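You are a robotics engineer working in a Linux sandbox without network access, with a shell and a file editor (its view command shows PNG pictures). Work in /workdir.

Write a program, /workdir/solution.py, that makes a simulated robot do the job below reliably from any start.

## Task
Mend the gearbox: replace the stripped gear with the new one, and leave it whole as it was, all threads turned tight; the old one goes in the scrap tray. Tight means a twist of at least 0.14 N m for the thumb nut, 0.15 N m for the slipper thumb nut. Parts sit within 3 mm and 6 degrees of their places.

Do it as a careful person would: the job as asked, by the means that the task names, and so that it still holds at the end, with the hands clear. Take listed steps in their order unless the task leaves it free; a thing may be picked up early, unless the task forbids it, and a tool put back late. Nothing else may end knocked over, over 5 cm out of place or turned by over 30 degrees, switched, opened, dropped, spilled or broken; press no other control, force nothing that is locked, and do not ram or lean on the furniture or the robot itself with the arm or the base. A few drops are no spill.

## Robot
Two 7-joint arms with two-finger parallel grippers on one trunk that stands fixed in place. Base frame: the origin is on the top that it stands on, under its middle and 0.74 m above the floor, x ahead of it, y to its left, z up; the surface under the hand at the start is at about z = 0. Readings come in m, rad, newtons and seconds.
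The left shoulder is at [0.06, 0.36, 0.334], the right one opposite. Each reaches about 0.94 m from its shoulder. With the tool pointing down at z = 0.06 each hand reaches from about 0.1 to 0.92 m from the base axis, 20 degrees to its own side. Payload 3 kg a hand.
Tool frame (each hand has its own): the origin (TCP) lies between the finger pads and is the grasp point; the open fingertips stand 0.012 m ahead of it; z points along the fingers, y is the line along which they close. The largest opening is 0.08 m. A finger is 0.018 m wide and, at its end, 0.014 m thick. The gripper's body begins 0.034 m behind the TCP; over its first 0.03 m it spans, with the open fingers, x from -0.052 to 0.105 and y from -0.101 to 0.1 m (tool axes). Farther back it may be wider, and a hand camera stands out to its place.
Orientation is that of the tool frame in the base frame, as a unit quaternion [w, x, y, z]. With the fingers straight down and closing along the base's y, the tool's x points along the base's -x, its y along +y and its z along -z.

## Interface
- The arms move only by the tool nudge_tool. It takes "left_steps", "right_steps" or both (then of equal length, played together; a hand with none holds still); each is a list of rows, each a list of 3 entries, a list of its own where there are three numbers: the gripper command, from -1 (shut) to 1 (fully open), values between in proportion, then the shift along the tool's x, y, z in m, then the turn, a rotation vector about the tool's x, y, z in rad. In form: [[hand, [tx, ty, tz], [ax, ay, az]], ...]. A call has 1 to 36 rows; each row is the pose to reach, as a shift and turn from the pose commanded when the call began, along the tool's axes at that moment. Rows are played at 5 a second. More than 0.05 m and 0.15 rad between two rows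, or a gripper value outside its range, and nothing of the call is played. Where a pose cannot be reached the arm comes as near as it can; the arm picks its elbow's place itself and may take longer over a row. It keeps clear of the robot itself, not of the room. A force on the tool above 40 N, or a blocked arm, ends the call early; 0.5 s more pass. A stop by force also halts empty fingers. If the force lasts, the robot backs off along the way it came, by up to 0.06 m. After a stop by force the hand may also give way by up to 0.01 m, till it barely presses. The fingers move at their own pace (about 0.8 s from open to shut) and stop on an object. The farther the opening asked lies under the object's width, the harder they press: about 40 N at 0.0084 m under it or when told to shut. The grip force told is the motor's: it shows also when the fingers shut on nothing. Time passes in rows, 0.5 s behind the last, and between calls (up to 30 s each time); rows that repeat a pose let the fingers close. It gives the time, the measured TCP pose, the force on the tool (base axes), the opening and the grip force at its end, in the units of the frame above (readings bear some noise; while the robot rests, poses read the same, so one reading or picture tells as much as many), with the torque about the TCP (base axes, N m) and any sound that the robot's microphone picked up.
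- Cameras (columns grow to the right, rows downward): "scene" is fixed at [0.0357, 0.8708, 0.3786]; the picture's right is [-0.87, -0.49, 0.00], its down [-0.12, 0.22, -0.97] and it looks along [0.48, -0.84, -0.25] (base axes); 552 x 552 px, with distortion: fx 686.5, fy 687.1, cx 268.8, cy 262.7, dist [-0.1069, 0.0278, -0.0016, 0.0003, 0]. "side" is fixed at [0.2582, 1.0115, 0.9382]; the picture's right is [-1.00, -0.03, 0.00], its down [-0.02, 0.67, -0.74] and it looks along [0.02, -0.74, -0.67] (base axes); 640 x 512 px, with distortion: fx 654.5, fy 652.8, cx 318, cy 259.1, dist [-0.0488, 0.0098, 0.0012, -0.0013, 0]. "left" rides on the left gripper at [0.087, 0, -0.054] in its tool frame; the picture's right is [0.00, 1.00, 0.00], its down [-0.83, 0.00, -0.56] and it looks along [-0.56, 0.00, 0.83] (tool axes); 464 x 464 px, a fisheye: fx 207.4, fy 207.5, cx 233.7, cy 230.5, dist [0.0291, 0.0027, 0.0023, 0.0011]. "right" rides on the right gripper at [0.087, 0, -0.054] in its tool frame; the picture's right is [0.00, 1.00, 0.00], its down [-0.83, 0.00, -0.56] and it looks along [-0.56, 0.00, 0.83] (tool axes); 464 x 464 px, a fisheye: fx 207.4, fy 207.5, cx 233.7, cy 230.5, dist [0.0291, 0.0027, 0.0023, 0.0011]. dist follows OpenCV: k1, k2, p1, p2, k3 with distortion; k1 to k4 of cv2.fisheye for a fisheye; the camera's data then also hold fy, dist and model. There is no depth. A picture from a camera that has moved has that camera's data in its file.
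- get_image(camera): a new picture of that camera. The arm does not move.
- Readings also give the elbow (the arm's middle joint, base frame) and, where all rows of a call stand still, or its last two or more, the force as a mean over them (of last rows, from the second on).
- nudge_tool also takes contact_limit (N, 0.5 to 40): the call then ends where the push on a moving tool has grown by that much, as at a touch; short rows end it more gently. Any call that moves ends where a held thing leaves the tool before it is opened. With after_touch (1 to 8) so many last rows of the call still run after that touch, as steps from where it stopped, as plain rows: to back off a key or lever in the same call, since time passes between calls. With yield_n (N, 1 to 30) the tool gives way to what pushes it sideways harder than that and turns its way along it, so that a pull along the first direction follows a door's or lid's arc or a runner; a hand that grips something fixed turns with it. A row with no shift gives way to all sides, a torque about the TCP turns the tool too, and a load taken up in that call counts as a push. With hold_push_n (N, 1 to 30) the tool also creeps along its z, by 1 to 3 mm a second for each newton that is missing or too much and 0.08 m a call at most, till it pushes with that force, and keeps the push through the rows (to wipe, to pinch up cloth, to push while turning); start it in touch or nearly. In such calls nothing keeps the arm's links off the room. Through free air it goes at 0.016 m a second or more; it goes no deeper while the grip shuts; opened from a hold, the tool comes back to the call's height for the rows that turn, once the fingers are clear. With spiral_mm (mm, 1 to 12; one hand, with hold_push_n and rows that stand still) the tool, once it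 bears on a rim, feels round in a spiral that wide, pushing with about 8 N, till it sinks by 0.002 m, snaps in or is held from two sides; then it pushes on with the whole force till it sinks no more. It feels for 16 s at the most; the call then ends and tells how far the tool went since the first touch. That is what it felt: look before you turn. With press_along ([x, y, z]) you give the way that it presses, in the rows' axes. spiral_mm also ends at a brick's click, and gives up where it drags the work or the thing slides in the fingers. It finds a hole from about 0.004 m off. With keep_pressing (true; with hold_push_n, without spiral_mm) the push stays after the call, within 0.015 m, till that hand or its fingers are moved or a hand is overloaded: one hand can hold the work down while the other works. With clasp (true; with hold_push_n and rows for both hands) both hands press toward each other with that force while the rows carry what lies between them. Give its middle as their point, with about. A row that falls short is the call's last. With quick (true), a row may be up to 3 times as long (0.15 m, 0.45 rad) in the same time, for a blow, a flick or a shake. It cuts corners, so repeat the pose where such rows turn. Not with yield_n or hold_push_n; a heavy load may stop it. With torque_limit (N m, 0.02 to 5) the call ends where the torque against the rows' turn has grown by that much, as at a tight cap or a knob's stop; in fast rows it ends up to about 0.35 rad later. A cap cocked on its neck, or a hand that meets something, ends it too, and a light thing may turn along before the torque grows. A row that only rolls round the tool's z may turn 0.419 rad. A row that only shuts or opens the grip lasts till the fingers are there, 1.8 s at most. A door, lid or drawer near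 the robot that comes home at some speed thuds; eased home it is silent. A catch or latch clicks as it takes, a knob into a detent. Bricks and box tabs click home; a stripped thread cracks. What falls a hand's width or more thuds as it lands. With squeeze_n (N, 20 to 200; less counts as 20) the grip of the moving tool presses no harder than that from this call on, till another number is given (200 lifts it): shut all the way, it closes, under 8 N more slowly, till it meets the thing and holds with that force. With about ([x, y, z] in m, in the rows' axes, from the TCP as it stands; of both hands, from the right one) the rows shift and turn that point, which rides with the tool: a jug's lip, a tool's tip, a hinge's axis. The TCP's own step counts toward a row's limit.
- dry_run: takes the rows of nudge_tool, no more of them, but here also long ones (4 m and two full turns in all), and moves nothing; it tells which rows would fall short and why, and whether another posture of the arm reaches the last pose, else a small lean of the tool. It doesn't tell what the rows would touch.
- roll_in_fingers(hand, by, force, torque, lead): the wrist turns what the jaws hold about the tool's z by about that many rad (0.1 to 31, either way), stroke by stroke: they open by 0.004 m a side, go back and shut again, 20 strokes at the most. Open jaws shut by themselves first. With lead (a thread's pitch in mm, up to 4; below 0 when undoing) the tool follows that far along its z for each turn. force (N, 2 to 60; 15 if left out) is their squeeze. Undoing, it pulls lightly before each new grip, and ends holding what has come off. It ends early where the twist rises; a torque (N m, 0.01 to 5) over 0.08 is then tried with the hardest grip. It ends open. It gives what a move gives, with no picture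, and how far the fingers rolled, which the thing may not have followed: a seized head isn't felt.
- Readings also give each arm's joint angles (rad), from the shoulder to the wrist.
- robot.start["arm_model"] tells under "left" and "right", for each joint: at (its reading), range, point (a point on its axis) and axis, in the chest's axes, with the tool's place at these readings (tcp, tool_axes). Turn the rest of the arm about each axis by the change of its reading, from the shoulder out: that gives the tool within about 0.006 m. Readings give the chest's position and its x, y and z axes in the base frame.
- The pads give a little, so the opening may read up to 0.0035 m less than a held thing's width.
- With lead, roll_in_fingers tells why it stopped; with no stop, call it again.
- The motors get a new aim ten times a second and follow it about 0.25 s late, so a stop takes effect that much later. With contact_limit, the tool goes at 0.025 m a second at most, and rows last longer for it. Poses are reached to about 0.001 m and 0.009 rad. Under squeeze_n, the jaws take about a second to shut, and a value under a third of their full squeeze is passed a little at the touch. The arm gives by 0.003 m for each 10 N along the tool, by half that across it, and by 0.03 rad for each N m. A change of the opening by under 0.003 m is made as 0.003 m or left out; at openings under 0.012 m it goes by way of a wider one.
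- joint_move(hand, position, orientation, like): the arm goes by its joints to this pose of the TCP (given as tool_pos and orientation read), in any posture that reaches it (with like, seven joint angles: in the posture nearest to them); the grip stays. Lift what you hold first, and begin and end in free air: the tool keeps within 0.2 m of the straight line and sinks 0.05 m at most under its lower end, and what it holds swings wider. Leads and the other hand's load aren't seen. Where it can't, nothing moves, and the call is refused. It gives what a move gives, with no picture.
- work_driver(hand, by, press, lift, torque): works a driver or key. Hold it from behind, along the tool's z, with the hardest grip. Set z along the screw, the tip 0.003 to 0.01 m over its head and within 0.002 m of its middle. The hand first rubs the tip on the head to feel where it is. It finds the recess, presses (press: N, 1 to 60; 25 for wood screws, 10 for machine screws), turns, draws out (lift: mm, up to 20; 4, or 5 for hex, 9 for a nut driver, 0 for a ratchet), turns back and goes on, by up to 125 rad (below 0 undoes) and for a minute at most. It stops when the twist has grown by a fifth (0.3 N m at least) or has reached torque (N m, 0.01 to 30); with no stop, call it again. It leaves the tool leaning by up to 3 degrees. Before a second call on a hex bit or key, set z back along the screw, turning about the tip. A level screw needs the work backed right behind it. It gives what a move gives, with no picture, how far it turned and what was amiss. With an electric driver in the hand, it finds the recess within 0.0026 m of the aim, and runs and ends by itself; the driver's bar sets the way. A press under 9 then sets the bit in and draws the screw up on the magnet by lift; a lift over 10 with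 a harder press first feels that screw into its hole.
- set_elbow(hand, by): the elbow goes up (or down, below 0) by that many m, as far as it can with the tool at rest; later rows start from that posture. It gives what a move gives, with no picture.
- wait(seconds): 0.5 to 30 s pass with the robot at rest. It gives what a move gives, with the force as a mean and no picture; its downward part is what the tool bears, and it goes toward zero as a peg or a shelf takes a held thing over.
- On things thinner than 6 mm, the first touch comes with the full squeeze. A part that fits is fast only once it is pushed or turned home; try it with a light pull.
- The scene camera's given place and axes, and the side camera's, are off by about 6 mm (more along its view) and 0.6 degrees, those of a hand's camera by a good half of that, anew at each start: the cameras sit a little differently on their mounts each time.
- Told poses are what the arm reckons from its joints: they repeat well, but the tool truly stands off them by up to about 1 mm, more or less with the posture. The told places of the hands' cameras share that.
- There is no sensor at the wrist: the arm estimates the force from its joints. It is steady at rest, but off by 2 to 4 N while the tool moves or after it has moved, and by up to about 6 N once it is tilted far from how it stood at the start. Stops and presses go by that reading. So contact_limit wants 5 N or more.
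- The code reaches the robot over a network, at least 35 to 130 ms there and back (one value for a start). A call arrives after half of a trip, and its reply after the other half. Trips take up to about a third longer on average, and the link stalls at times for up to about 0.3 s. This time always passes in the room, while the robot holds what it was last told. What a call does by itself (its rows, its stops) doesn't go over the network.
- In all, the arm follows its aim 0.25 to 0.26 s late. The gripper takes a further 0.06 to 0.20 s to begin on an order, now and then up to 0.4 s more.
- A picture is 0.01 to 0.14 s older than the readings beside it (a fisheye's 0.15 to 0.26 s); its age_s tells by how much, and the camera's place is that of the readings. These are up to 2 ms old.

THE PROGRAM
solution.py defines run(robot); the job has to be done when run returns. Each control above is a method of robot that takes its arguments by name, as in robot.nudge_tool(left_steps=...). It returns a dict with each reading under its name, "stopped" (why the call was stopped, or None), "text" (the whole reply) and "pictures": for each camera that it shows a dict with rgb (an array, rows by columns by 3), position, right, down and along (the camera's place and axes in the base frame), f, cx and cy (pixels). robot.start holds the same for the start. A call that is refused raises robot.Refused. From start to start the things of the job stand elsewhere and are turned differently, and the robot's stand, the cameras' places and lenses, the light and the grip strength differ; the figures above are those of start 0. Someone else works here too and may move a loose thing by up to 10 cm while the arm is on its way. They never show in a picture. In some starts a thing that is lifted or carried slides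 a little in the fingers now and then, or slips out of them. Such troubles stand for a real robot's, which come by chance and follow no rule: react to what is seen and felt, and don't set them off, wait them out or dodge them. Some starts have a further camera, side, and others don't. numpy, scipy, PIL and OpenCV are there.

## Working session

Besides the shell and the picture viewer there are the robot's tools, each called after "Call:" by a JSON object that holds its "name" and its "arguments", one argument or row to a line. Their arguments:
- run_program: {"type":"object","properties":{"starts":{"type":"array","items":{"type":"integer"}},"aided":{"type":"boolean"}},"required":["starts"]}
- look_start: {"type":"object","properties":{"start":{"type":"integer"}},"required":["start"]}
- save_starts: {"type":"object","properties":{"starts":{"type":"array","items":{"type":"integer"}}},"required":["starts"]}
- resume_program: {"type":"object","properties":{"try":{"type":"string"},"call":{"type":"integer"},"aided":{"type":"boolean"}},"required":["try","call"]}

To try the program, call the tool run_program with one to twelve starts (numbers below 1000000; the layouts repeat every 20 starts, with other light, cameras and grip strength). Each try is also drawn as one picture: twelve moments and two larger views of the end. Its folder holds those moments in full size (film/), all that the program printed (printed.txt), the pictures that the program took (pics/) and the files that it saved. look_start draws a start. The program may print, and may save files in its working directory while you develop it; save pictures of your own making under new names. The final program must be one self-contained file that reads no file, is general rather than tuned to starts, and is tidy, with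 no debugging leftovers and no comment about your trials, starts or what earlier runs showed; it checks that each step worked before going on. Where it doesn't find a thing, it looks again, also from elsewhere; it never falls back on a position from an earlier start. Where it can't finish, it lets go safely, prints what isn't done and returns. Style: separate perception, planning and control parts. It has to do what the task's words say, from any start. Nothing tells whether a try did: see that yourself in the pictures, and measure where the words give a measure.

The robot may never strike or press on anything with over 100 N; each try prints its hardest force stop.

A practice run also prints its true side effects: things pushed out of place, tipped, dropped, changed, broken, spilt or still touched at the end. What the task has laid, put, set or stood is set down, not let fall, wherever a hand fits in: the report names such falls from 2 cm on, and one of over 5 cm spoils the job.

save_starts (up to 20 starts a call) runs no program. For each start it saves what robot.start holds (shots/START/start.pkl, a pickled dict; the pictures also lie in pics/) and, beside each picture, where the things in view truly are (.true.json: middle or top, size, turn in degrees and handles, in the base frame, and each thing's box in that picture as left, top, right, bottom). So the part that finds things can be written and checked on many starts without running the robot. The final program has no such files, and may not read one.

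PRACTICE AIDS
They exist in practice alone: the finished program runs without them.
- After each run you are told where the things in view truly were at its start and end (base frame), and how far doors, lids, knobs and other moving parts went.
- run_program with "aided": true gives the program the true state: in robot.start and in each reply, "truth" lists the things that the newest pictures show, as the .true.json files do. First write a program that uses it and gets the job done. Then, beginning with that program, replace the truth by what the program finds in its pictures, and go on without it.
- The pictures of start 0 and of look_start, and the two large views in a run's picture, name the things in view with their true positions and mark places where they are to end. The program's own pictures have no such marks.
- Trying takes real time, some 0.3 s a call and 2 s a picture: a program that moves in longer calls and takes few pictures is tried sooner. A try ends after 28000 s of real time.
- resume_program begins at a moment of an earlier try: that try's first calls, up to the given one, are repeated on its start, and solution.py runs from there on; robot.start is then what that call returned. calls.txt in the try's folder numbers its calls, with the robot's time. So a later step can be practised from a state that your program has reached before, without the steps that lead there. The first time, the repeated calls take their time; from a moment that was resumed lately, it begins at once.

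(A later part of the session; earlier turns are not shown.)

```bash
cd /workdir && ls && ls src dev keep runs && wc -l src/*.py && cat build.sh
```

```text
__pycache__
build.sh
dev
keep
lay.py
m_scene.png
m_side.png
mont.py
pics
runs
shots
solution.py
src
start0
t1.png
t2.png
dev:
base.py
camutil.py
col1.py
drops.py
e1.py
e10.py
e2.py
e3.py
e4.py
e5.py
e6.py
e7.py
e8.py
e9.py
ed.py
fk.py
p1.py
p2.py
p3.py
probe.sh
sum.py
t1.py
t10.py
t11.py
t12.py
t13.py
t14.py
t15.py
t16.py
t2.py
t3.py
t4.py
t5.py
t6.py
t7.py
t8.py
t9.py
t_common.py
v1.py
wrap.py

keep:
solution_021.py
src_021

runs:
002_start0
003_start0
004_start0
005_start0
006_start0
007_start0
008_start0
009_start0
010_start0
011_start0
012_start0
013_start1
013_start11
013_start12
013_start3
013_start4
013_start5
013_start7
013_start8
014_start8
015_start8
016_start11
016_start3
016_start4
016_start7
017_start14
017_start18
017_start4
017_start9
018_start0
018_start1
018_start2
018_start5
019_start10
019_start6
019_start8
019_start9
020_start0
020_start1
020_start2
020_start3
021_start12
021_start13
021_start6
021_start8
022_start0
022_start11
022_start3
022_start7

src:
a_model.py
b_percept.py
c_plan.py
d_control.py
e_job.py
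  204 src/a_model.py
  487 src/b_percept.py
  152 src/c_plan.py
  203 src/d_control.py
  318 src/e_job.py
 1364 total
#!/bin/sh
cd /workdir; cat src/[a-e]_*.py > solution.py; [ "$1" = dev ] && cat dev/wrap.py >> solution.py; python3 -m py_compile solution.py
```

```bash
cd /workdir && cat src/a_model.py
```

```text
"""Mend the gearbox: strip it down, swap the idler gear, scrap the old one and build it up again.

The right arm does the work and looks through its own hand camera; the left arm stands aside.
The file has five parts: the model of the things, perception, planning, control and the job.
Lengths are in metres and angles in radians.
"""
from dataclasses import dataclass, field, replace
from functools import partial
from itertools import groupby

import cv2
import numpy as np
from scipy import ndimage, optimize
from scipy.spatial.transform import Rotation

TURN = 2 * np.pi
UP = np.array([0.0, 0.0, 1.0])
WORK_AREA = ((0.0, 0.68), (-0.32, 0.56))        # x and y ranges of the table that is mapped


class Failure(Exception):
    """A step that could not be done."""


def spin(yaw):
    return Rotation.from_euler("z", yaw).as_matrix()


def wrap(angle, period=TURN):
    return (angle + period / 2) % period - period / 2


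# ======================================================================================
# Model of the things
# ======================================================================================

@dataclass(frozen=True)
class Prism:
    """An upright cylinder, drawn out over a rectangle (x0, y0, x1, y1), with its paints."""
    low: float
    high: float
    radius: float
    face: str
    wall: str = None
    core: tuple = (0.0, 0.0, 0.0, 0.0)


def disc(z, radius, paint, y=0.0):
    """A round mark on a level face."""
    return Prism(z, z, radius, paint, core=(0.0, y, 0.0, y))


def bore(height, radius):
    """A hole as it shows on the top and on the bottom."""
    return disc(height + 2e-5, radius, "hole"), disc(-2e-5, radius, "hole")


@dataclass(frozen=True)
class Kind:
    """What a thing looks like and how it is held. Its origin is the middle of its foot."""
    prisms: tuple
    width: float            # across the grip
    height: float
    grip_height: float = 0.015      # of the TCP over the foot
    grip_y: float = 0.0
    tilt: float = 0.0       # lean of the hand that keeps its body off the slipper shaft
    play: float = 0.008     # room on each side between the thing and the open fingers
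    period: float = 0.0     # least turn after which it looks the same; 0 for round things
    two_sided: bool = False     # whether it serves as well upside down

    @property
    def reach(self):
        return max(np.hypot(max(-p.core[0], p.core[2]), max(-p.core[1], p.core[3])) + p.radius
                   for p in self.prisms)


def paints_of(prisms):
    return {paint for p in prisms for paint in (p.face, p.wall) if paint}


def gear_kind(paint, wall, two_sided):
    prisms = (Prism(0, 0.014, 0.0127, paint, wall), Prism(0.014, 0.017, 0.006, paint), *bore(0.017, 0.0028))
    return Kind(prisms, 0.027, 0.017, grip_height=0.0195, tilt=np.radians(15), play=0.0065, two_sided=two_sided)


STUD_Y, SHAFT_Y, IDLER_Y, DIFFERENTIAL_Y = 0.075, -0.034, -0.011, 0.029
SHAFT_TOP = 0.098

SLIPPER_NUT = Kind((Prism(0, 0.014, 0.012, "red"), *bore(0.014, 0.003)), 0.024, 0.014, two_sided=True)
THUMB_NUT = Kind((Prism(0, 0.014, 0.010, "blue"), *bore(0.014, 0.0025)), 0.020, 0.014, two_sided=True)
SPRING = Kind((Prism(0, 0.014, 0.007, "green"), disc(0.01402, 0.004, "any"), disc(-2e-5, 0.004, "any")),
              0.014, 0.014, two_sided=True)
PRESSURE_PLATE = Kind((Prism(0, 0.005, 0.018, "orange"), Prism(0.005, 0.010, 0.010, "orange"),
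                       *bore(0.010, 0.003)), 0.036, 0.010, grip_height=0.014)
SPUR_GEAR = Kind((Prism(0, 0.008, 0.0267, "grey", "shade"), *bore(0.008, 0.003)),
                 0.055, 0.008, grip_height=0.0145, two_sided=True)
INNER_PLATE = Kind((Prism(0, 0.005, 0.008, "grey", "any"), Prism(0.005, 0.010, 0.020, "grey", "any"),
                    disc(0.01001, 0.0188, "brown"), disc(0.010015, 0.0108, "grey"), *bore(0.010, 0.003)),
                   0.040, 0.010, grip_height=0.016, tilt=np.radians(15))
OLD_GEAR = gear_kind("brown", "brown", two_sided=True)
NEW_GEAR = gear_kind("white", "shade", two_sided=False)
COVER = Kind((Prism(0, 0.022, 0.011, "black", core=(0, -STUD_Y, 0, STUD_Y)),
              Prism(0, 0.022, 0.0206, "black", core=(0, SHAFT_Y, 0, DIFFERENTIAL_Y)),
              Prism(0, 0.022, 0.033, "black", core=(0, DIFFERENTIAL_Y, 0, DIFFERENTIAL_Y)),
              disc(0.02201, 0.008, "grey", SHAFT_Y), disc(0.02202, 0.004, "any", SHAFT_Y),
              disc(0.02201, 0.011, "grey", DIFFERENTIAL_Y), disc(0.02202, 0.0065, "any", DIFFERENTIAL_Y)),
             0.0413, 0.022, grip_height=0.0195, grip_y=-0.008, tilt=np.radians(15), play=0.0075, period=TURN)
TRAY = Kind((Prism(0, 0.022, 0.006, "red", core=(-0.034, -0.044, 0.034, 0.044)),), 0.08, 0.022, period=np.pi)
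TRAY_FLOOR = 0.004

# What stays fixed to the table when the parts are off: holder, housing, differential, shaft and studs.
# Its y axis runs from stud to stud.
HOUSING = (Prism(0, 0.008, 0.002, "shade", core=(-0.048, -0.098, 0.048, 0.098)),
           *(replace(p, low=0.008, high=0.026) for p in COVER.prisms[:3]),
           *(Prism(0.026, top, radius, "shade", core=(0, y, 0, y)) for y, radius, top in (
               (DIFFERENTIAL_Y, 0.026, 0.041), (DIFFERENTIAL_Y, 0.006, 0.056), (SHAFT_Y, 0.011, 0.041),
               (SHAFT_Y, 0.003, SHAFT_TOP), (STUD_Y, 0.003, 0.055), (-STUD_Y, 0.003, 0.055))))


def finger_prisms(opening):
    """The two fingers in the tool frame."""
    return [Prism(low, high, 0.003, "any", core=(-0.008, min(near, far), 0.008, max(near, far)))
            for side in (-1, 1) for low, high, inner, outer in ((-0.012, 0.014, 0.001, 0.018), (-0.036, -0.004, 0.008, 0.03))
            for near, far in [(side * (opening / 2 + inner), side * (opening / 2 + outer))]]


def hand_points(opening):
    """Points on the outside of the hand, its camera and the wrist, in the tool frame."""
    fingers = [(x, side * (opening / 2 + out), z) for x in (-0.009, 0.009) for side in (-1, 1)
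               for out, z in ((0.0, 0.012), (0.014, 0.012), (0.018, -0.008), (0.026, -0.024))]
    body = [(x, y, z) for x in (-0.023, 0.023) for y in np.linspace(-0.1, 0.1, 11) for z in (-0.034, -0.09)]
    box = [(-0.052, y, z) for y in (-0.025, 0.0, 0.025) for z in (-0.045, -0.08)]
    camera = [(x, y, -0.04) for x in (0.07, 0.088, 0.105) for y in (-0.02, 0.0, 0.02)]
    wrist = [(0.06 * np.cos(a), 0.06 * np.sin(a), -0.16) for a in np.arange(8) * TURN / 8]
    return np.array(fingers + body + box + camera + wrist)


def pointing_down(yaw, tilt=0.0):
    """The tool's axes. At yaw 0 the fingers close along y; a tilt raises the camera's side."""
    return spin(yaw) @ np.diag([-1.0, 1.0, -1.0]) @ Rotation.from_euler("y", tilt).as_matrix()


@dataclass
class Pose:
    position: np.ndarray
    rotation: np.ndarray = field(default_factory=lambda: np.eye(3))

    @classmethod
    def flat(cls, x, y, z=0.0, yaw=0.0):
        return cls(np.array([x, y, z], float), spin(yaw))

    @property
    def yaw(self):
        return np.arctan2(-self.rotation[0, 1], self.rotation[1, 1])

    def at(self, x=0.0, y=0.0, z=0.0):
        return Pose(self.position + self.rotation @ [x, y, z], self.rotation)

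    @property
    def lean(self):
        return np.arccos(np.clip(self.rotation[2, 2], -1, 1))

    def turned(self, turn, height):
        """Turned by a rotation vector about the point at this height on its axis."""
        return Pose(self.at(z=height).position, Rotation.from_rotvec(turn).as_matrix() @ self.rotation).at(z=-height)

    def local(self, points):
        return (points - self.position) @ self.rotation


@dataclass
class Part:
    """A part of the gearbox, its place there, and where it is now."""
    name: str
    kind: Kind
    station: float          # along the gearbox
    seat: float             # height of its foot when it is home
    entry: float            # height of its foot where it first meets its post
    pitch: float = 0.0      # of its thread, if it is a nut
    swing: tuple = ()       # yaws, from the gearbox's, between which the hand turns it
    home: bool = True
    place: Pose = None      # where it was last seen or put while it is off the gearbox


def gearbox_parts():
    """The parts over the idler, in the order in which they come off."""
    wide, narrow = np.radians([0, 250]), np.radians([38, 142])
    return [Part("slipper thumb nut", SLIPPER_NUT, SHAFT_Y, 0.090, SHAFT_TOP, 0.001, wide),
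            Part("slipper spring", SPRING, SHAFT_Y, 0.076, SHAFT_TOP),
            Part("pressure plate", PRESSURE_PLATE, SHAFT_Y, 0.066, SHAFT_TOP),
            Part("spur gear", SPUR_GEAR, SHAFT_Y, 0.058, SHAFT_TOP),
            Part("inner slipper plate", INNER_PLATE, SHAFT_Y, 0.048, SHAFT_TOP),
            Part("thumb nut by the differential", THUMB_NUT, STUD_Y, 0.048, 0.055, 0.0008, wide),
            Part("thumb nut by the slipper", THUMB_NUT, -STUD_Y, 0.048, 0.055, 0.0008, narrow),
            Part("gear cover", COVER, 0.0, 0.026, 0.084)]


def gearbox_prisms(parts):
    """The shape of the gearbox with those of the parts that are home."""
    return [*HOUSING, *(replace(p, low=p.low + part.seat, high=p.high + part.seat,
                                core=tuple(np.add(p.core, [0, part.station] * 2)))
                        for part in parts if part.home for p in part.kind.prisms if p.high > p.low)]
```

```bash
cd /workdir && sed -n 1,420p src/b_percept.py
```

```text
# ======================================================================================
# Perception
# ======================================================================================

# Paints as ranges of log(red / green), log(blue / green) and log(brightness / the table's).
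PAINTS = {
    "red": ((0.42, 3.0), (-0.52, 0.25), (-3.0, 1.0)),
    "blue": ((-0.6, 0.2), (0.24, 3.0), (-3.0, 1.0)),
    "green": ((-2.0, -0.03), (-0.9, -0.14), (-3.0, -0.1)),
    "orange": ((0.08, 0.62), (-2.5, -0.55), (-2.0, 1.0)),
    "brown": ((0.235, 0.48), (-0.42, -0.15), (-2.4, 0.3)),
    "white": ((-0.06, 0.07), (-0.14, 0.06), (-0.25, 1.5)),
    "grey": ((-0.08, 0.07), (-0.13, 0.10), (-0.6, 1.5)),
    "shade": ((-0.08, 0.14), (-0.22, 0.10), (-2.6, 0.8)),
    "black": ((-0.10, 0.09), (-0.15, 0.12), (-3.0, 0.35)),
    "mat": ((-0.45, -0.1), (-0.25, 0.05), (-0.7, 0.8)),
    "hole": ((-1.0, 1.0), (-1.0, 1.0), (-4.0, -0.7)),
}
PAINT_BLUR = np.array([0.05, 0.08, 0.25])
BODY_ROW = 340          # the gripper's body shows below this row
FIELD_RADIUS = 228      # of the fisheye's picture circle


def log_colour(rgb):
    """Two chroma values and the brightness of each pixel."""
    level = np.log(rgb + 6.0)
    brightness = np.log(rgb.mean(axis=-1) + 6.0)
    return np.stack([level[..., 0] - level[..., 1], level[..., 2] - level[..., 1], brightness], axis=-1)


class Camera:
    """The hand camera: its white balance, the table's colour, and how it really sits on its mount."""

    def __init__(self, picture):
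        rgb = picture["rgb"].astype(np.float32)
        body = np.median(rgb[405:440, 150:310].reshape(-1, 3), axis=0)      # the gripper is grey
        self.gain = (body.mean() / body).astype(np.float32)
        colours = log_colour(cv2.GaussianBlur(rgb, (0, 0), 1.5) * self.gain)[60:270, 100:360].reshape(-1, 3)
        tinted = colours[colours[:, 0] - colours[:, 1] > 0.2]
        self.table = np.median(tinted if len(tinted) else colours, axis=0)[:2]
        self.mount = np.zeros(6)        # shift and turn, in the camera's axes


class View:
    """One fisheye picture with its geometry and its paints."""

    def __init__(self, picture, camera, tool, opening):
        self.camera, self.tool = camera, tool
        self.told_position = np.array(picture["position"], float)
        self.told_axes = np.array([picture["right"], picture["down"], picture["along"]], float)
        self.focal = np.array([picture["f"], picture["fy"]])
        self.centre = np.array([picture["cx"], picture["cy"]])
        self.lens = np.array(picture["dist"], float)
        self.rgb = cv2.GaussianBlur(picture["rgb"].astype(np.float32), (0, 0), 0.8) * camera.gain
        self.colour = log_colour(self.rgb)
        rows, columns = np.indices(self.colour.shape[:2])
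        self.in_field = np.hypot(columns - self.centre[0], rows - self.centre[1]) < FIELD_RADIUS
        self.blind = ~self.in_field | (rows > BODY_ROW) | self.silhouette(tool, finger_prisms(opening), grow=3)
        self.colour[..., 2] -= self._table_light()
        self.matches = {"any": np.full(rows.shape, 0.5, np.float32)}

    def _table_light(self):
        """The brightness that the table has, or would have, at each pixel."""
        wood = (np.linalg.norm(self.colour[..., :2] - self.camera.table, axis=-1) < 0.1) & self.in_field
        level = cv2.GaussianBlur(self.colour[..., 2], (0, 0), 1.0)
        wood = ndimage.binary_erosion(wood, iterations=2)
        usual = np.median(level[wood] if wood.sum() > 500 else level[self.in_field])
        light = cv2.morphologyEx(np.where(wood, level, 0), cv2.MORPH_CLOSE, np.ones((45, 45), np.uint8))
        known = (light > 0).astype(np.float32)
        return (cv2.GaussianBlur(light, (0, 0), 8) + 0.02 * usual) / (cv2.GaussianBlur(known, (0, 0), 8) + 0.02)

    @property
    def position(self):
        return self.told_position + self.camera.mount[:3] @ self.told_axes

    @property
    def axes(self):
        return Rotation.from_rotvec(self.camera.mount[3:]).as_matrix() @ self.told_axes

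    def project(self, points):
        local = (points - self.position) @ self.axes.T
        across = np.maximum(np.linalg.norm(local[..., :2], axis=-1), 1e-9)
        angle = np.minimum(np.arctan2(across, local[..., 2]), 1.6)
        return self.centre + self.focal * local[..., :2] * (self._bend(angle) / across)[..., None]

    def rays(self, pixels):
        flat = (pixels - self.centre) / self.focal
        bent = np.maximum(np.linalg.norm(flat, axis=-1), 1e-9)
        angle = bent
        for _ in range(5):
            angle = angle * bent / self._bend(angle)
        local = np.concatenate([flat * (np.sin(angle) / bent)[..., None], np.cos(angle)[..., None]], axis=-1)
        return local @ self.axes

    def _bend(self, angle):
        return angle * (1 + sum(k * angle ** (2 * i + 2) for i, k in enumerate(self.lens)))

    def match(self, paint):
        """How well each pixel shows this paint, from 0 to 1."""
        if paint not in self.matches:
            if paint == "table":
                u, v = self.camera.table
                ranges = np.array([(u - 0.045, u + 0.06), (v - 0.11, v + 0.07), (-0.3, 0.5)])
            else:
                ranges = np.array(PAINTS[paint])
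            outside = (self.colour - np.clip(self.colour, ranges[:, 0], ranges[:, 1])) / PAINT_BLUR
            self.matches[paint] = np.exp(-2 * (outside ** 2).sum(axis=-1)).astype(np.float32)
        return self.matches[paint]

    def sample(self, image, points):
        """The image's values where these points (rows by columns by 3) show."""
        pixels = self.project(points).astype(np.float32)
        return cv2.remap(image.astype(np.float32), pixels[..., 0], pixels[..., 1], cv2.INTER_LINEAR)

    def patch(self, pose, prisms, margin):
        """Rows and columns of the pixels round a thing."""
        corners = [pose.at(x, y, z).position for p in prisms for z in (p.low, p.high)
                   for x in (p.core[0] - p.radius - margin, p.core[2] + p.radius + margin)
                   for y in np.linspace(p.core[1] - p.radius - margin, p.core[3] + p.radius + margin, 4)]
        hull = cv2.convexHull(self.project(np.array(corners)).round().astype(np.int32))
        inside = cv2.fillConvexPoly(np.zeros(self.in_field.shape, np.uint8), hull, 1)
        return np.nonzero(inside.astype(bool) & self.in_field)

    def silhouette(self, pose, prisms, grow=0):
        rows, columns = self.patch(pose, prisms, 0.001)
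        mask = np.zeros(self.in_field.shape, bool)
        outline = draw(prisms, pose, self.position, self.rays(np.stack([columns, rows], axis=-1)), 1e-4)[1]
        mask[rows, columns] = outline < 0
        return ndimage.binary_dilation(mask, iterations=grow) if grow else mask

    def explained(self, things):
        """How well the table and these things, each a pose and prisms, account for each pixel."""
        return np.max([self.match("table"), *(
            np.max([self.match(paint) for paint in paints_of(prisms) - {"any", "hole"}], axis=0)
            * self.silhouette(pose, prisms, grow=2) for pose, prisms in things)], axis=0)


def draw(prisms, pose, origins, rays, softness):
    """Cast rays at a thing. Gives each surface's share of each ray and the ray's distance to the outline.

    A surface is named by its paint and by whether it is a wall.
    """
    origin, rays = pose.local(origins), rays @ pose.rotation
    eye = origin[..., 2].mean()
    climb = np.where(np.abs(rays[:, 2]) < 1e-6, 1e-6, rays[:, 2])
    level = np.maximum((rays[:, :2] ** 2).sum(axis=-1), 1e-12)
    shares, outline = {}, np.full(len(rays), np.inf)

    def off_core(prism, distance):
        point = origin[..., :2] + distance[:, None] * rays[:, :2]
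        return point - np.clip(point, prism.core[:2], prism.core[2:])

    def paint_over(surface, gap):
        cover = np.clip(0.5 - gap / softness, 0, 1)
        for other in shares:
            shares[other] = shares[other] * (1 - cover)
        shares[surface] = shares.get(surface, 0) + cover

    for _, layer in groupby(sorted(prisms, key=lambda p: -abs((p.low + p.high) / 2 - eye)), lambda p: (p.low, p.high)):
        faces = []
        for prism in layer:
            ends = np.sort([(prism.low - origin[..., 2]) / climb, (prism.high - origin[..., 2]) / climb], axis=0)
            ends = np.clip(ends, 0, 2)
            faces.append((prism.face, np.linalg.norm(off_core(prism, ends[0]), axis=-1) - prism.radius))
            if prism.high > prism.low:
                distance = ends[0]
                for _ in range(3 if any(prism.core) else 1):
                    slope = (off_core(prism, distance) * rays[:, :2]).sum(axis=-1)
                    distance = np.clip(distance - slope / level, *ends)
                gap = np.linalg.norm(off_core(prism, distance), axis=-1) - prism.radius
                paint_over((prism.wall or prism.face, True), gap)
                outline = np.minimum(outline, gap)
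        for paint, gap in faces:
            paint_over((paint, False), gap)
    return shares, outline


@dataclass
class Sighting:
    pose: Pose
    likeness: float     # how well the thing's own pixels show its paints
    apart: float        # how much of the rim round it shows another paint than its own
    on_table: float     # how much of that rim shows the table or other known things
    seen: float         # the share of it that is not hidden
    news: float         # the share of it that known things do not account for

    @property
    def score(self):
        return self.likeness * self.apart


def settle(fits, pose_of, steps):
    """The pose_of(values) that suits the paints in all fits best, searched from zero with these first steps."""
    simplex = np.vstack([np.zeros(len(steps)), np.eye(len(steps))])
    best = optimize.minimize(lambda x: -sum(fit.gain(pose_of(x * steps)) for fit in fits), simplex[0], method="Nelder-Mead",
                             options={"initial_simplex": simplex, "xatol": 0.05, "fatol": 1.0, "maxfev": 50 * len(steps)})
    return pose_of(best.x * steps)


class Fit:
    """Fits a thing's drawn outline and paints to a picture."""

    def __init__(self, view, kind, pose, hidden, known=None, samples=5000):
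        rows, columns = view.patch(pose, kind.prisms, 0.009)
        chosen = np.random.default_rng(0).permutation(len(rows))[:samples]
        self.view, self.kind = view, kind
        self.pixels = rows[chosen], columns[chosen]
        self.rays = view.rays(np.stack(self.pixels[::-1], axis=-1))
        self.visible = (1.0 - hidden[self.pixels]) * max(len(rows) / samples, 1.0)
        self.softness = 2.5 * np.linalg.norm(pose.position - view.position) / view.focal[0]
        self.match = {paint: view.match(paint)[self.pixels] for paint in paints_of(kind.prisms)}
        self.own = np.max([self.match[paint] for paint in set(self.match) - {"any", "hole", "shade"}], axis=0)
        self.known = (view.match("table") if known is None else known)[self.pixels]
        self.ground = np.maximum(self.known, 0.5 - 0.3 * self.own)

    def drawn(self, pose):
        return draw(self.kind.prisms, pose, self.view.position, self.rays, self.softness)

    def gain(self, pose):
        """How much better the thing at this pose explains the pixels than its absence does."""
        return sum((share * self.visible) @ (self.match[paint] - self.ground)
                   for (paint, _), share in self.drawn(pose)[0].items())

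    def polish(self, pose_of, steps):
        """The nearby pose_of(values) that gives the picture best, with each surface's colour left free."""
        covered = self.view.silhouette(pose_of(0 * steps), self.kind.prisms, grow=3)
        nearest = ndimage.distance_transform_edt(covered, return_distances=False, return_indices=True)
        behind = self.view.rgb[tuple(nearest[:, self.pixels[0], self.pixels[1]])]
        weight = (self.visible * covered[self.pixels])[:, None]

        def misses(x):
            shares = np.stack(list(self.drawn(pose_of(x * steps))[0].values()), axis=-1)
            wanted = weight * (self.view.rgb[self.pixels] - (1 - shares.sum(axis=1, keepdims=True)) * behind)
            shares = weight * shares
            colours = np.linalg.solve(shares.T @ shares + 1e-3 * np.eye(shares.shape[1]), shares.T @ wanted)
            return (wanted - shares @ colours).ravel()

        best = optimize.least_squares(misses, 0 * steps, bounds=(-0.7, 0.7), xtol=0.01, max_nfev=8)
        return pose_of(best.x * steps)

    def judge(self, pose):
        shares, outline = self.drawn(pose)
        telling = [(paint, share * self.visible) for (paint, _), share in shares.items() if paint not in ("any", "shade")]
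        likeness = sum(share @ self.match[paint] for paint, share in telling) / (sum(s.sum() for _, s in telling) + 1e-6)
        rim = self.visible * (outline > self.softness) * (outline < self.softness + 0.004)
        rim = rim / (rim.sum() + 1e-6)
        ends = self.view.project(np.array([pose.at(y=y).position for y in (-self.kind.reach, self.kind.reach)]))
        in_field = np.linalg.norm(ends - self.view.centre, axis=-1).max() < FIELD_RADIUS
        inside = (self.visible > 0) & (outline < 0)
        seen = in_field * inside.sum() / max((outline < 0).sum(), 1)
        news = inside @ (1 - self.known) / max(inside.sum(), 1)
        return Sighting(pose, likeness, 1 - rim @ np.minimum(self.own, 1 - self.known), rim @ self.known, seen, news)


def sight(view, kind, guess, hidden):
    """Look for a thing that rests on a level face within a few millimetres of the guess."""
    def shifted(start):
        return lambda x: Pose(start.position + [x[0], x[1], 0], spin(x[2:].sum()) @ start.rotation)

    steps = np.array([0.003, 0.003, 0.05] if kind.period else [0.003, 0.003])
    pose = guess
    for _ in range(2):
        fit, start = Fit(view, kind, pose, hidden), pose
        pose = settle([fit], shifted(start), steps)
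        if np.linalg.norm(pose.position - start.position) < 0.003:
            break
    sighting = fit.judge(pose)
    if sighting.score > 0.6:
        sighting.pose = fit.polish(shifted(pose), steps)
    return sighting


def ground_grid(x_range, y_range, cell):
    """The middles of a grid's cells on the table, indexed by x and then by y."""
    x, y = np.meshgrid(np.arange(*x_range, cell), np.arange(*y_range, cell), indexing="ij")
    return np.stack([x, y, np.zeros_like(x)], axis=-1)


def likely_places(views, usable, kind, levels=(0.0,), attitudes=(np.eye(3),), count=4):
    """The poses, with the foot at one of these levels, at which a thing's plan matches the pictures best.

    For each view, usable holds the weight of each pixel's paint and the mask of those that show the scene.
    """
    cell = 0.002
    half = int(kind.reach / cell) + 5
    plan = ground_grid(*[(-half * cell, (half + 0.5) * cell)] * 2, cell) + UP
    turns = [spin(yaw) @ attitude for attitude in attitudes
             for yaw in (np.arange(0, kind.period, np.radians(12)) if kind.period else [0.0])]
    names = {p.face for p in kind.prisms} - {"any"}
    templates = []
    for turn in turns:
        shares, outline = draw(kind.prisms, Pose(np.zeros(3), turn), plan.reshape(-1, 3), np.tile(-UP, (plan.size // 3, 1)), cell)
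        rim = (outline > 0.002) & (outline < 0.008)
        templates.append({"own": -0.8 * rim / rim.sum(), **{name: shares[name, False] / (outline < 0).sum() for name in names}})
    scores = []
    for z in levels:
        grid = ground_grid(*WORK_AREA, cell) + (z + 0.7 * kind.height) * UP
        sight_lines = np.maximum(sum(view.sample(mask, grid) for view, (_, mask) in zip(views, usable)), min(len(views), 2))
        paint = {name: sum(view.sample(view.match(name) * weight * mask, grid) for view, (weight, mask) in zip(views, usable))
                 / sight_lines for name in names}
        paint["own"] = np.max([paint[name] for name in names - {"hole"}], axis=0)
        scores += [sum(cv2.filter2D(paint[name], -1, weights.reshape(plan.shape[:2]).astype(np.float32))
                       for name, weights in template.items()) for template in templates]
    best = np.max(scores, axis=0)
    peaks = np.argwhere((best == ndimage.maximum_filter(best, 9)) & (best > 0.22))
    places = []
    for peak in sorted(map(tuple, peaks), key=lambda p: -best[p])[:count]:
        level, turn = divmod(np.argmax([score[peak] for score in scores]), len(turns))
        middle = np.array([*grid[peak][:2], levels[level] + kind.height / 2])
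        places.append(Pose(middle, turns[turn]).at(z=-kind.height / 2))
    return places


def search(view, kind, hidden, z=0.0):
    """All likely sightings of a thing in a picture, the best first."""
    found = [sight(view, kind, guess, hidden) for guess in likely_places([view], [(1.0, ~hidden)], kind, [z])]
    return sorted(found, key=lambda s: -s.score)


def fit_freely(views, known, kind, guess, cover):
    """Fit a thing in any attitude near the guess to several pictures. cover(view, z) masks what hides that height."""
    middle = kind.height / 2
    hidden = [view.blind | cover(view, guess.at(z=middle).position[2] + 0.006) for view in views]

    def fits(pose, samples):
        return [Fit(view, kind, pose, *masks, samples) for view, *masks in zip(views, hidden, known)]

    def gain(pose):
        return sum(fit.gain(pose) for fit in fits(pose, 3000))

    def refined(pose, shift, turn, samples):
        def moved(x):
            return Pose(pose.position + x[:3], pose.rotation).turned(pose.rotation[:, :len(x) - 3] @ x[3:], middle)
        turns = [turn / 4, turn, turn / 4] if kind.period else [turn, turn]
        return settle(fits(pose, samples), moved, np.array([shift] * 3 + turns))

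    starts = [guess]
    if not kind.period:
        leans = [(0, 1), (45, 6), (90, 8), (135, 6), (180, 1)][:3 if kind.two_sided else 5]
        starts = [guess.turned(np.radians(lean) * spin(k * TURN / count)[0], middle) for lean, count in leans for k in range(count)]
        starts = [starts[0], *sorted(starts[1:], key=gain)[-3:]]
    pose = max((refined(start, 0.004, 0.3, 800) for start in starts), key=gain)
    sides = [pose] if kind.two_sided else [pose, pose.turned(np.pi * pose.rotation[:, 1], middle)]
    pose = max((refined(refined(side, 0.003, 0.15, 1500), 0.001, 0.08, 2500) for side in sides), key=gain)
    judged = [fit.judge(pose) for fit in fits(pose, 3000)]
    marks = np.array([(s.likeness, s.apart, s.on_table, s.seen, s.news) for s in judged])
    if kind.two_sided and pose.lean > np.pi / 2:
        pose = pose.turned(np.pi * pose.rotation[:, 1], middle)
    return Sighting(pose, *marks[:, 3] ** 2 @ marks / max(marks[:, 3] @ marks[:, 3], 1.5))


def locate(views, kind, things):
    """Sightings, the best first, of a thing that may lie in any way. The first of the known things is the gearbox."""
    known = [view.explained(things) for view in views]
    gearbox, shape = things[0]

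    def cover(view, z):
        return view.silhouette(gearbox, [replace(p, low=max(p.low, min(z, p.high - 1e-4))) for p in shape if p.high > min(z, 0.09)])

    attitudes = [np.eye(3)] if kind.two_sided else [np.eye(3), np.diag([-1.0, 1.0, -1.0])]
    usable = [(1 - explained, ~view.blind) for view, explained in zip(views, known)]
    guesses = likely_places(views, usable, kind, (0.0, 0.009, 0.02, 0.034, 0.048, 0.062), attitudes, count=3)
    return sorted((fit_freely(views, known, kind, guess, cover) for guess in guesses), key=lambda s: -s.score)


def nut_poses(gearbox):
    """The three nuts of the whole gearbox, each with its kind."""
    return [(SLIPPER_NUT, gearbox.at(y=SHAFT_Y, z=0.090)), (THUMB_NUT, gearbox.at(y=STUD_Y, z=0.048)),
            (THUMB_NUT, gearbox.at(y=-STUD_Y, z=0.048))]


def find_gearbox(views):
    """The gearbox's rough pose from its red nut and two blue ones, or None."""
    guesses = []
    for view in views:
        blue = likely_places([view], [(1.0, ~view.blind)], THUMB_NUT, [0.048], count=8)
        guesses += [Pose.flat(*(a.position + b.position)[:2] / 2, 0, np.arctan2(*(b.position - a.position)[:2] * [-1, 1]))
                    for a in blue for b in blue
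                    if abs(np.linalg.norm(a.position - b.position) - 2 * STUD_Y) < 0.015]

    def support(gearbox):
        """The least, over the nuts, of how well their paint shows where they would be."""
        spots = ground_grid(*[(-0.006, 0.007)] * 2, 0.003) + 0.012 * UP
        return min(np.mean([view.sample(view.match(kind.prisms[0].face), pose.position + spots).mean() for view in views])
                   for kind, pose in nut_poses(gearbox))

    best = max(guesses, key=support, default=None)
    return best if best is not None and support(best) > 0.3 else None


def calibrate(camera, views, gearbox):
    """Find the gearbox's exact pose and the camera's seat on its mount from views all round the nuts."""
    def placed(values):
        camera.mount = values[3:]
        return Pose.flat(*(gearbox.position[:2] + values[:2]), 0, gearbox.yaw + values[2])

    def misses(values):
        nuts = nut_poses(placed(values))
        pixels = [view.project(nuts[index][1].at(z=0.007).position) - pixel for view, index, pixel in marks]
        return np.concatenate([np.ravel(pixels) / 0.3, values[3:6] / 0.003, values[6:] / 0.005])

    values = np.r_[np.zeros(3), camera.mount]
    for _ in range(2):
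        marks = []
        for view in views:
            for index, (kind, pose) in enumerate(nut_poses(placed(values))):
                seen = sight(view, kind, pose, view.blind)
                if seen.likeness > 0.75 and seen.apart > 0.95 and seen.seen > 0.95:
                    marks.append((view, index, view.project(seen.pose.at(z=0.007).position)))
        if len(marks) < 8 or len({index for _, index, _ in marks}) < 3:
            return None
        values = optimize.least_squares(misses, values, loss="soft_l1", x_scale=0.001).x
    return placed(values)


class Terrain:
    """How high things stand on the table: a fixed layer for the big things and a mask of loose, low ones."""
    CELL = 0.004
    LOW = 0.024
    LEVELS = np.array([0.0, 0.008, 0.025, 0.036, 0.05, 0.064, 0.08, 0.105, 0.13, 0.16, 0.2])
```

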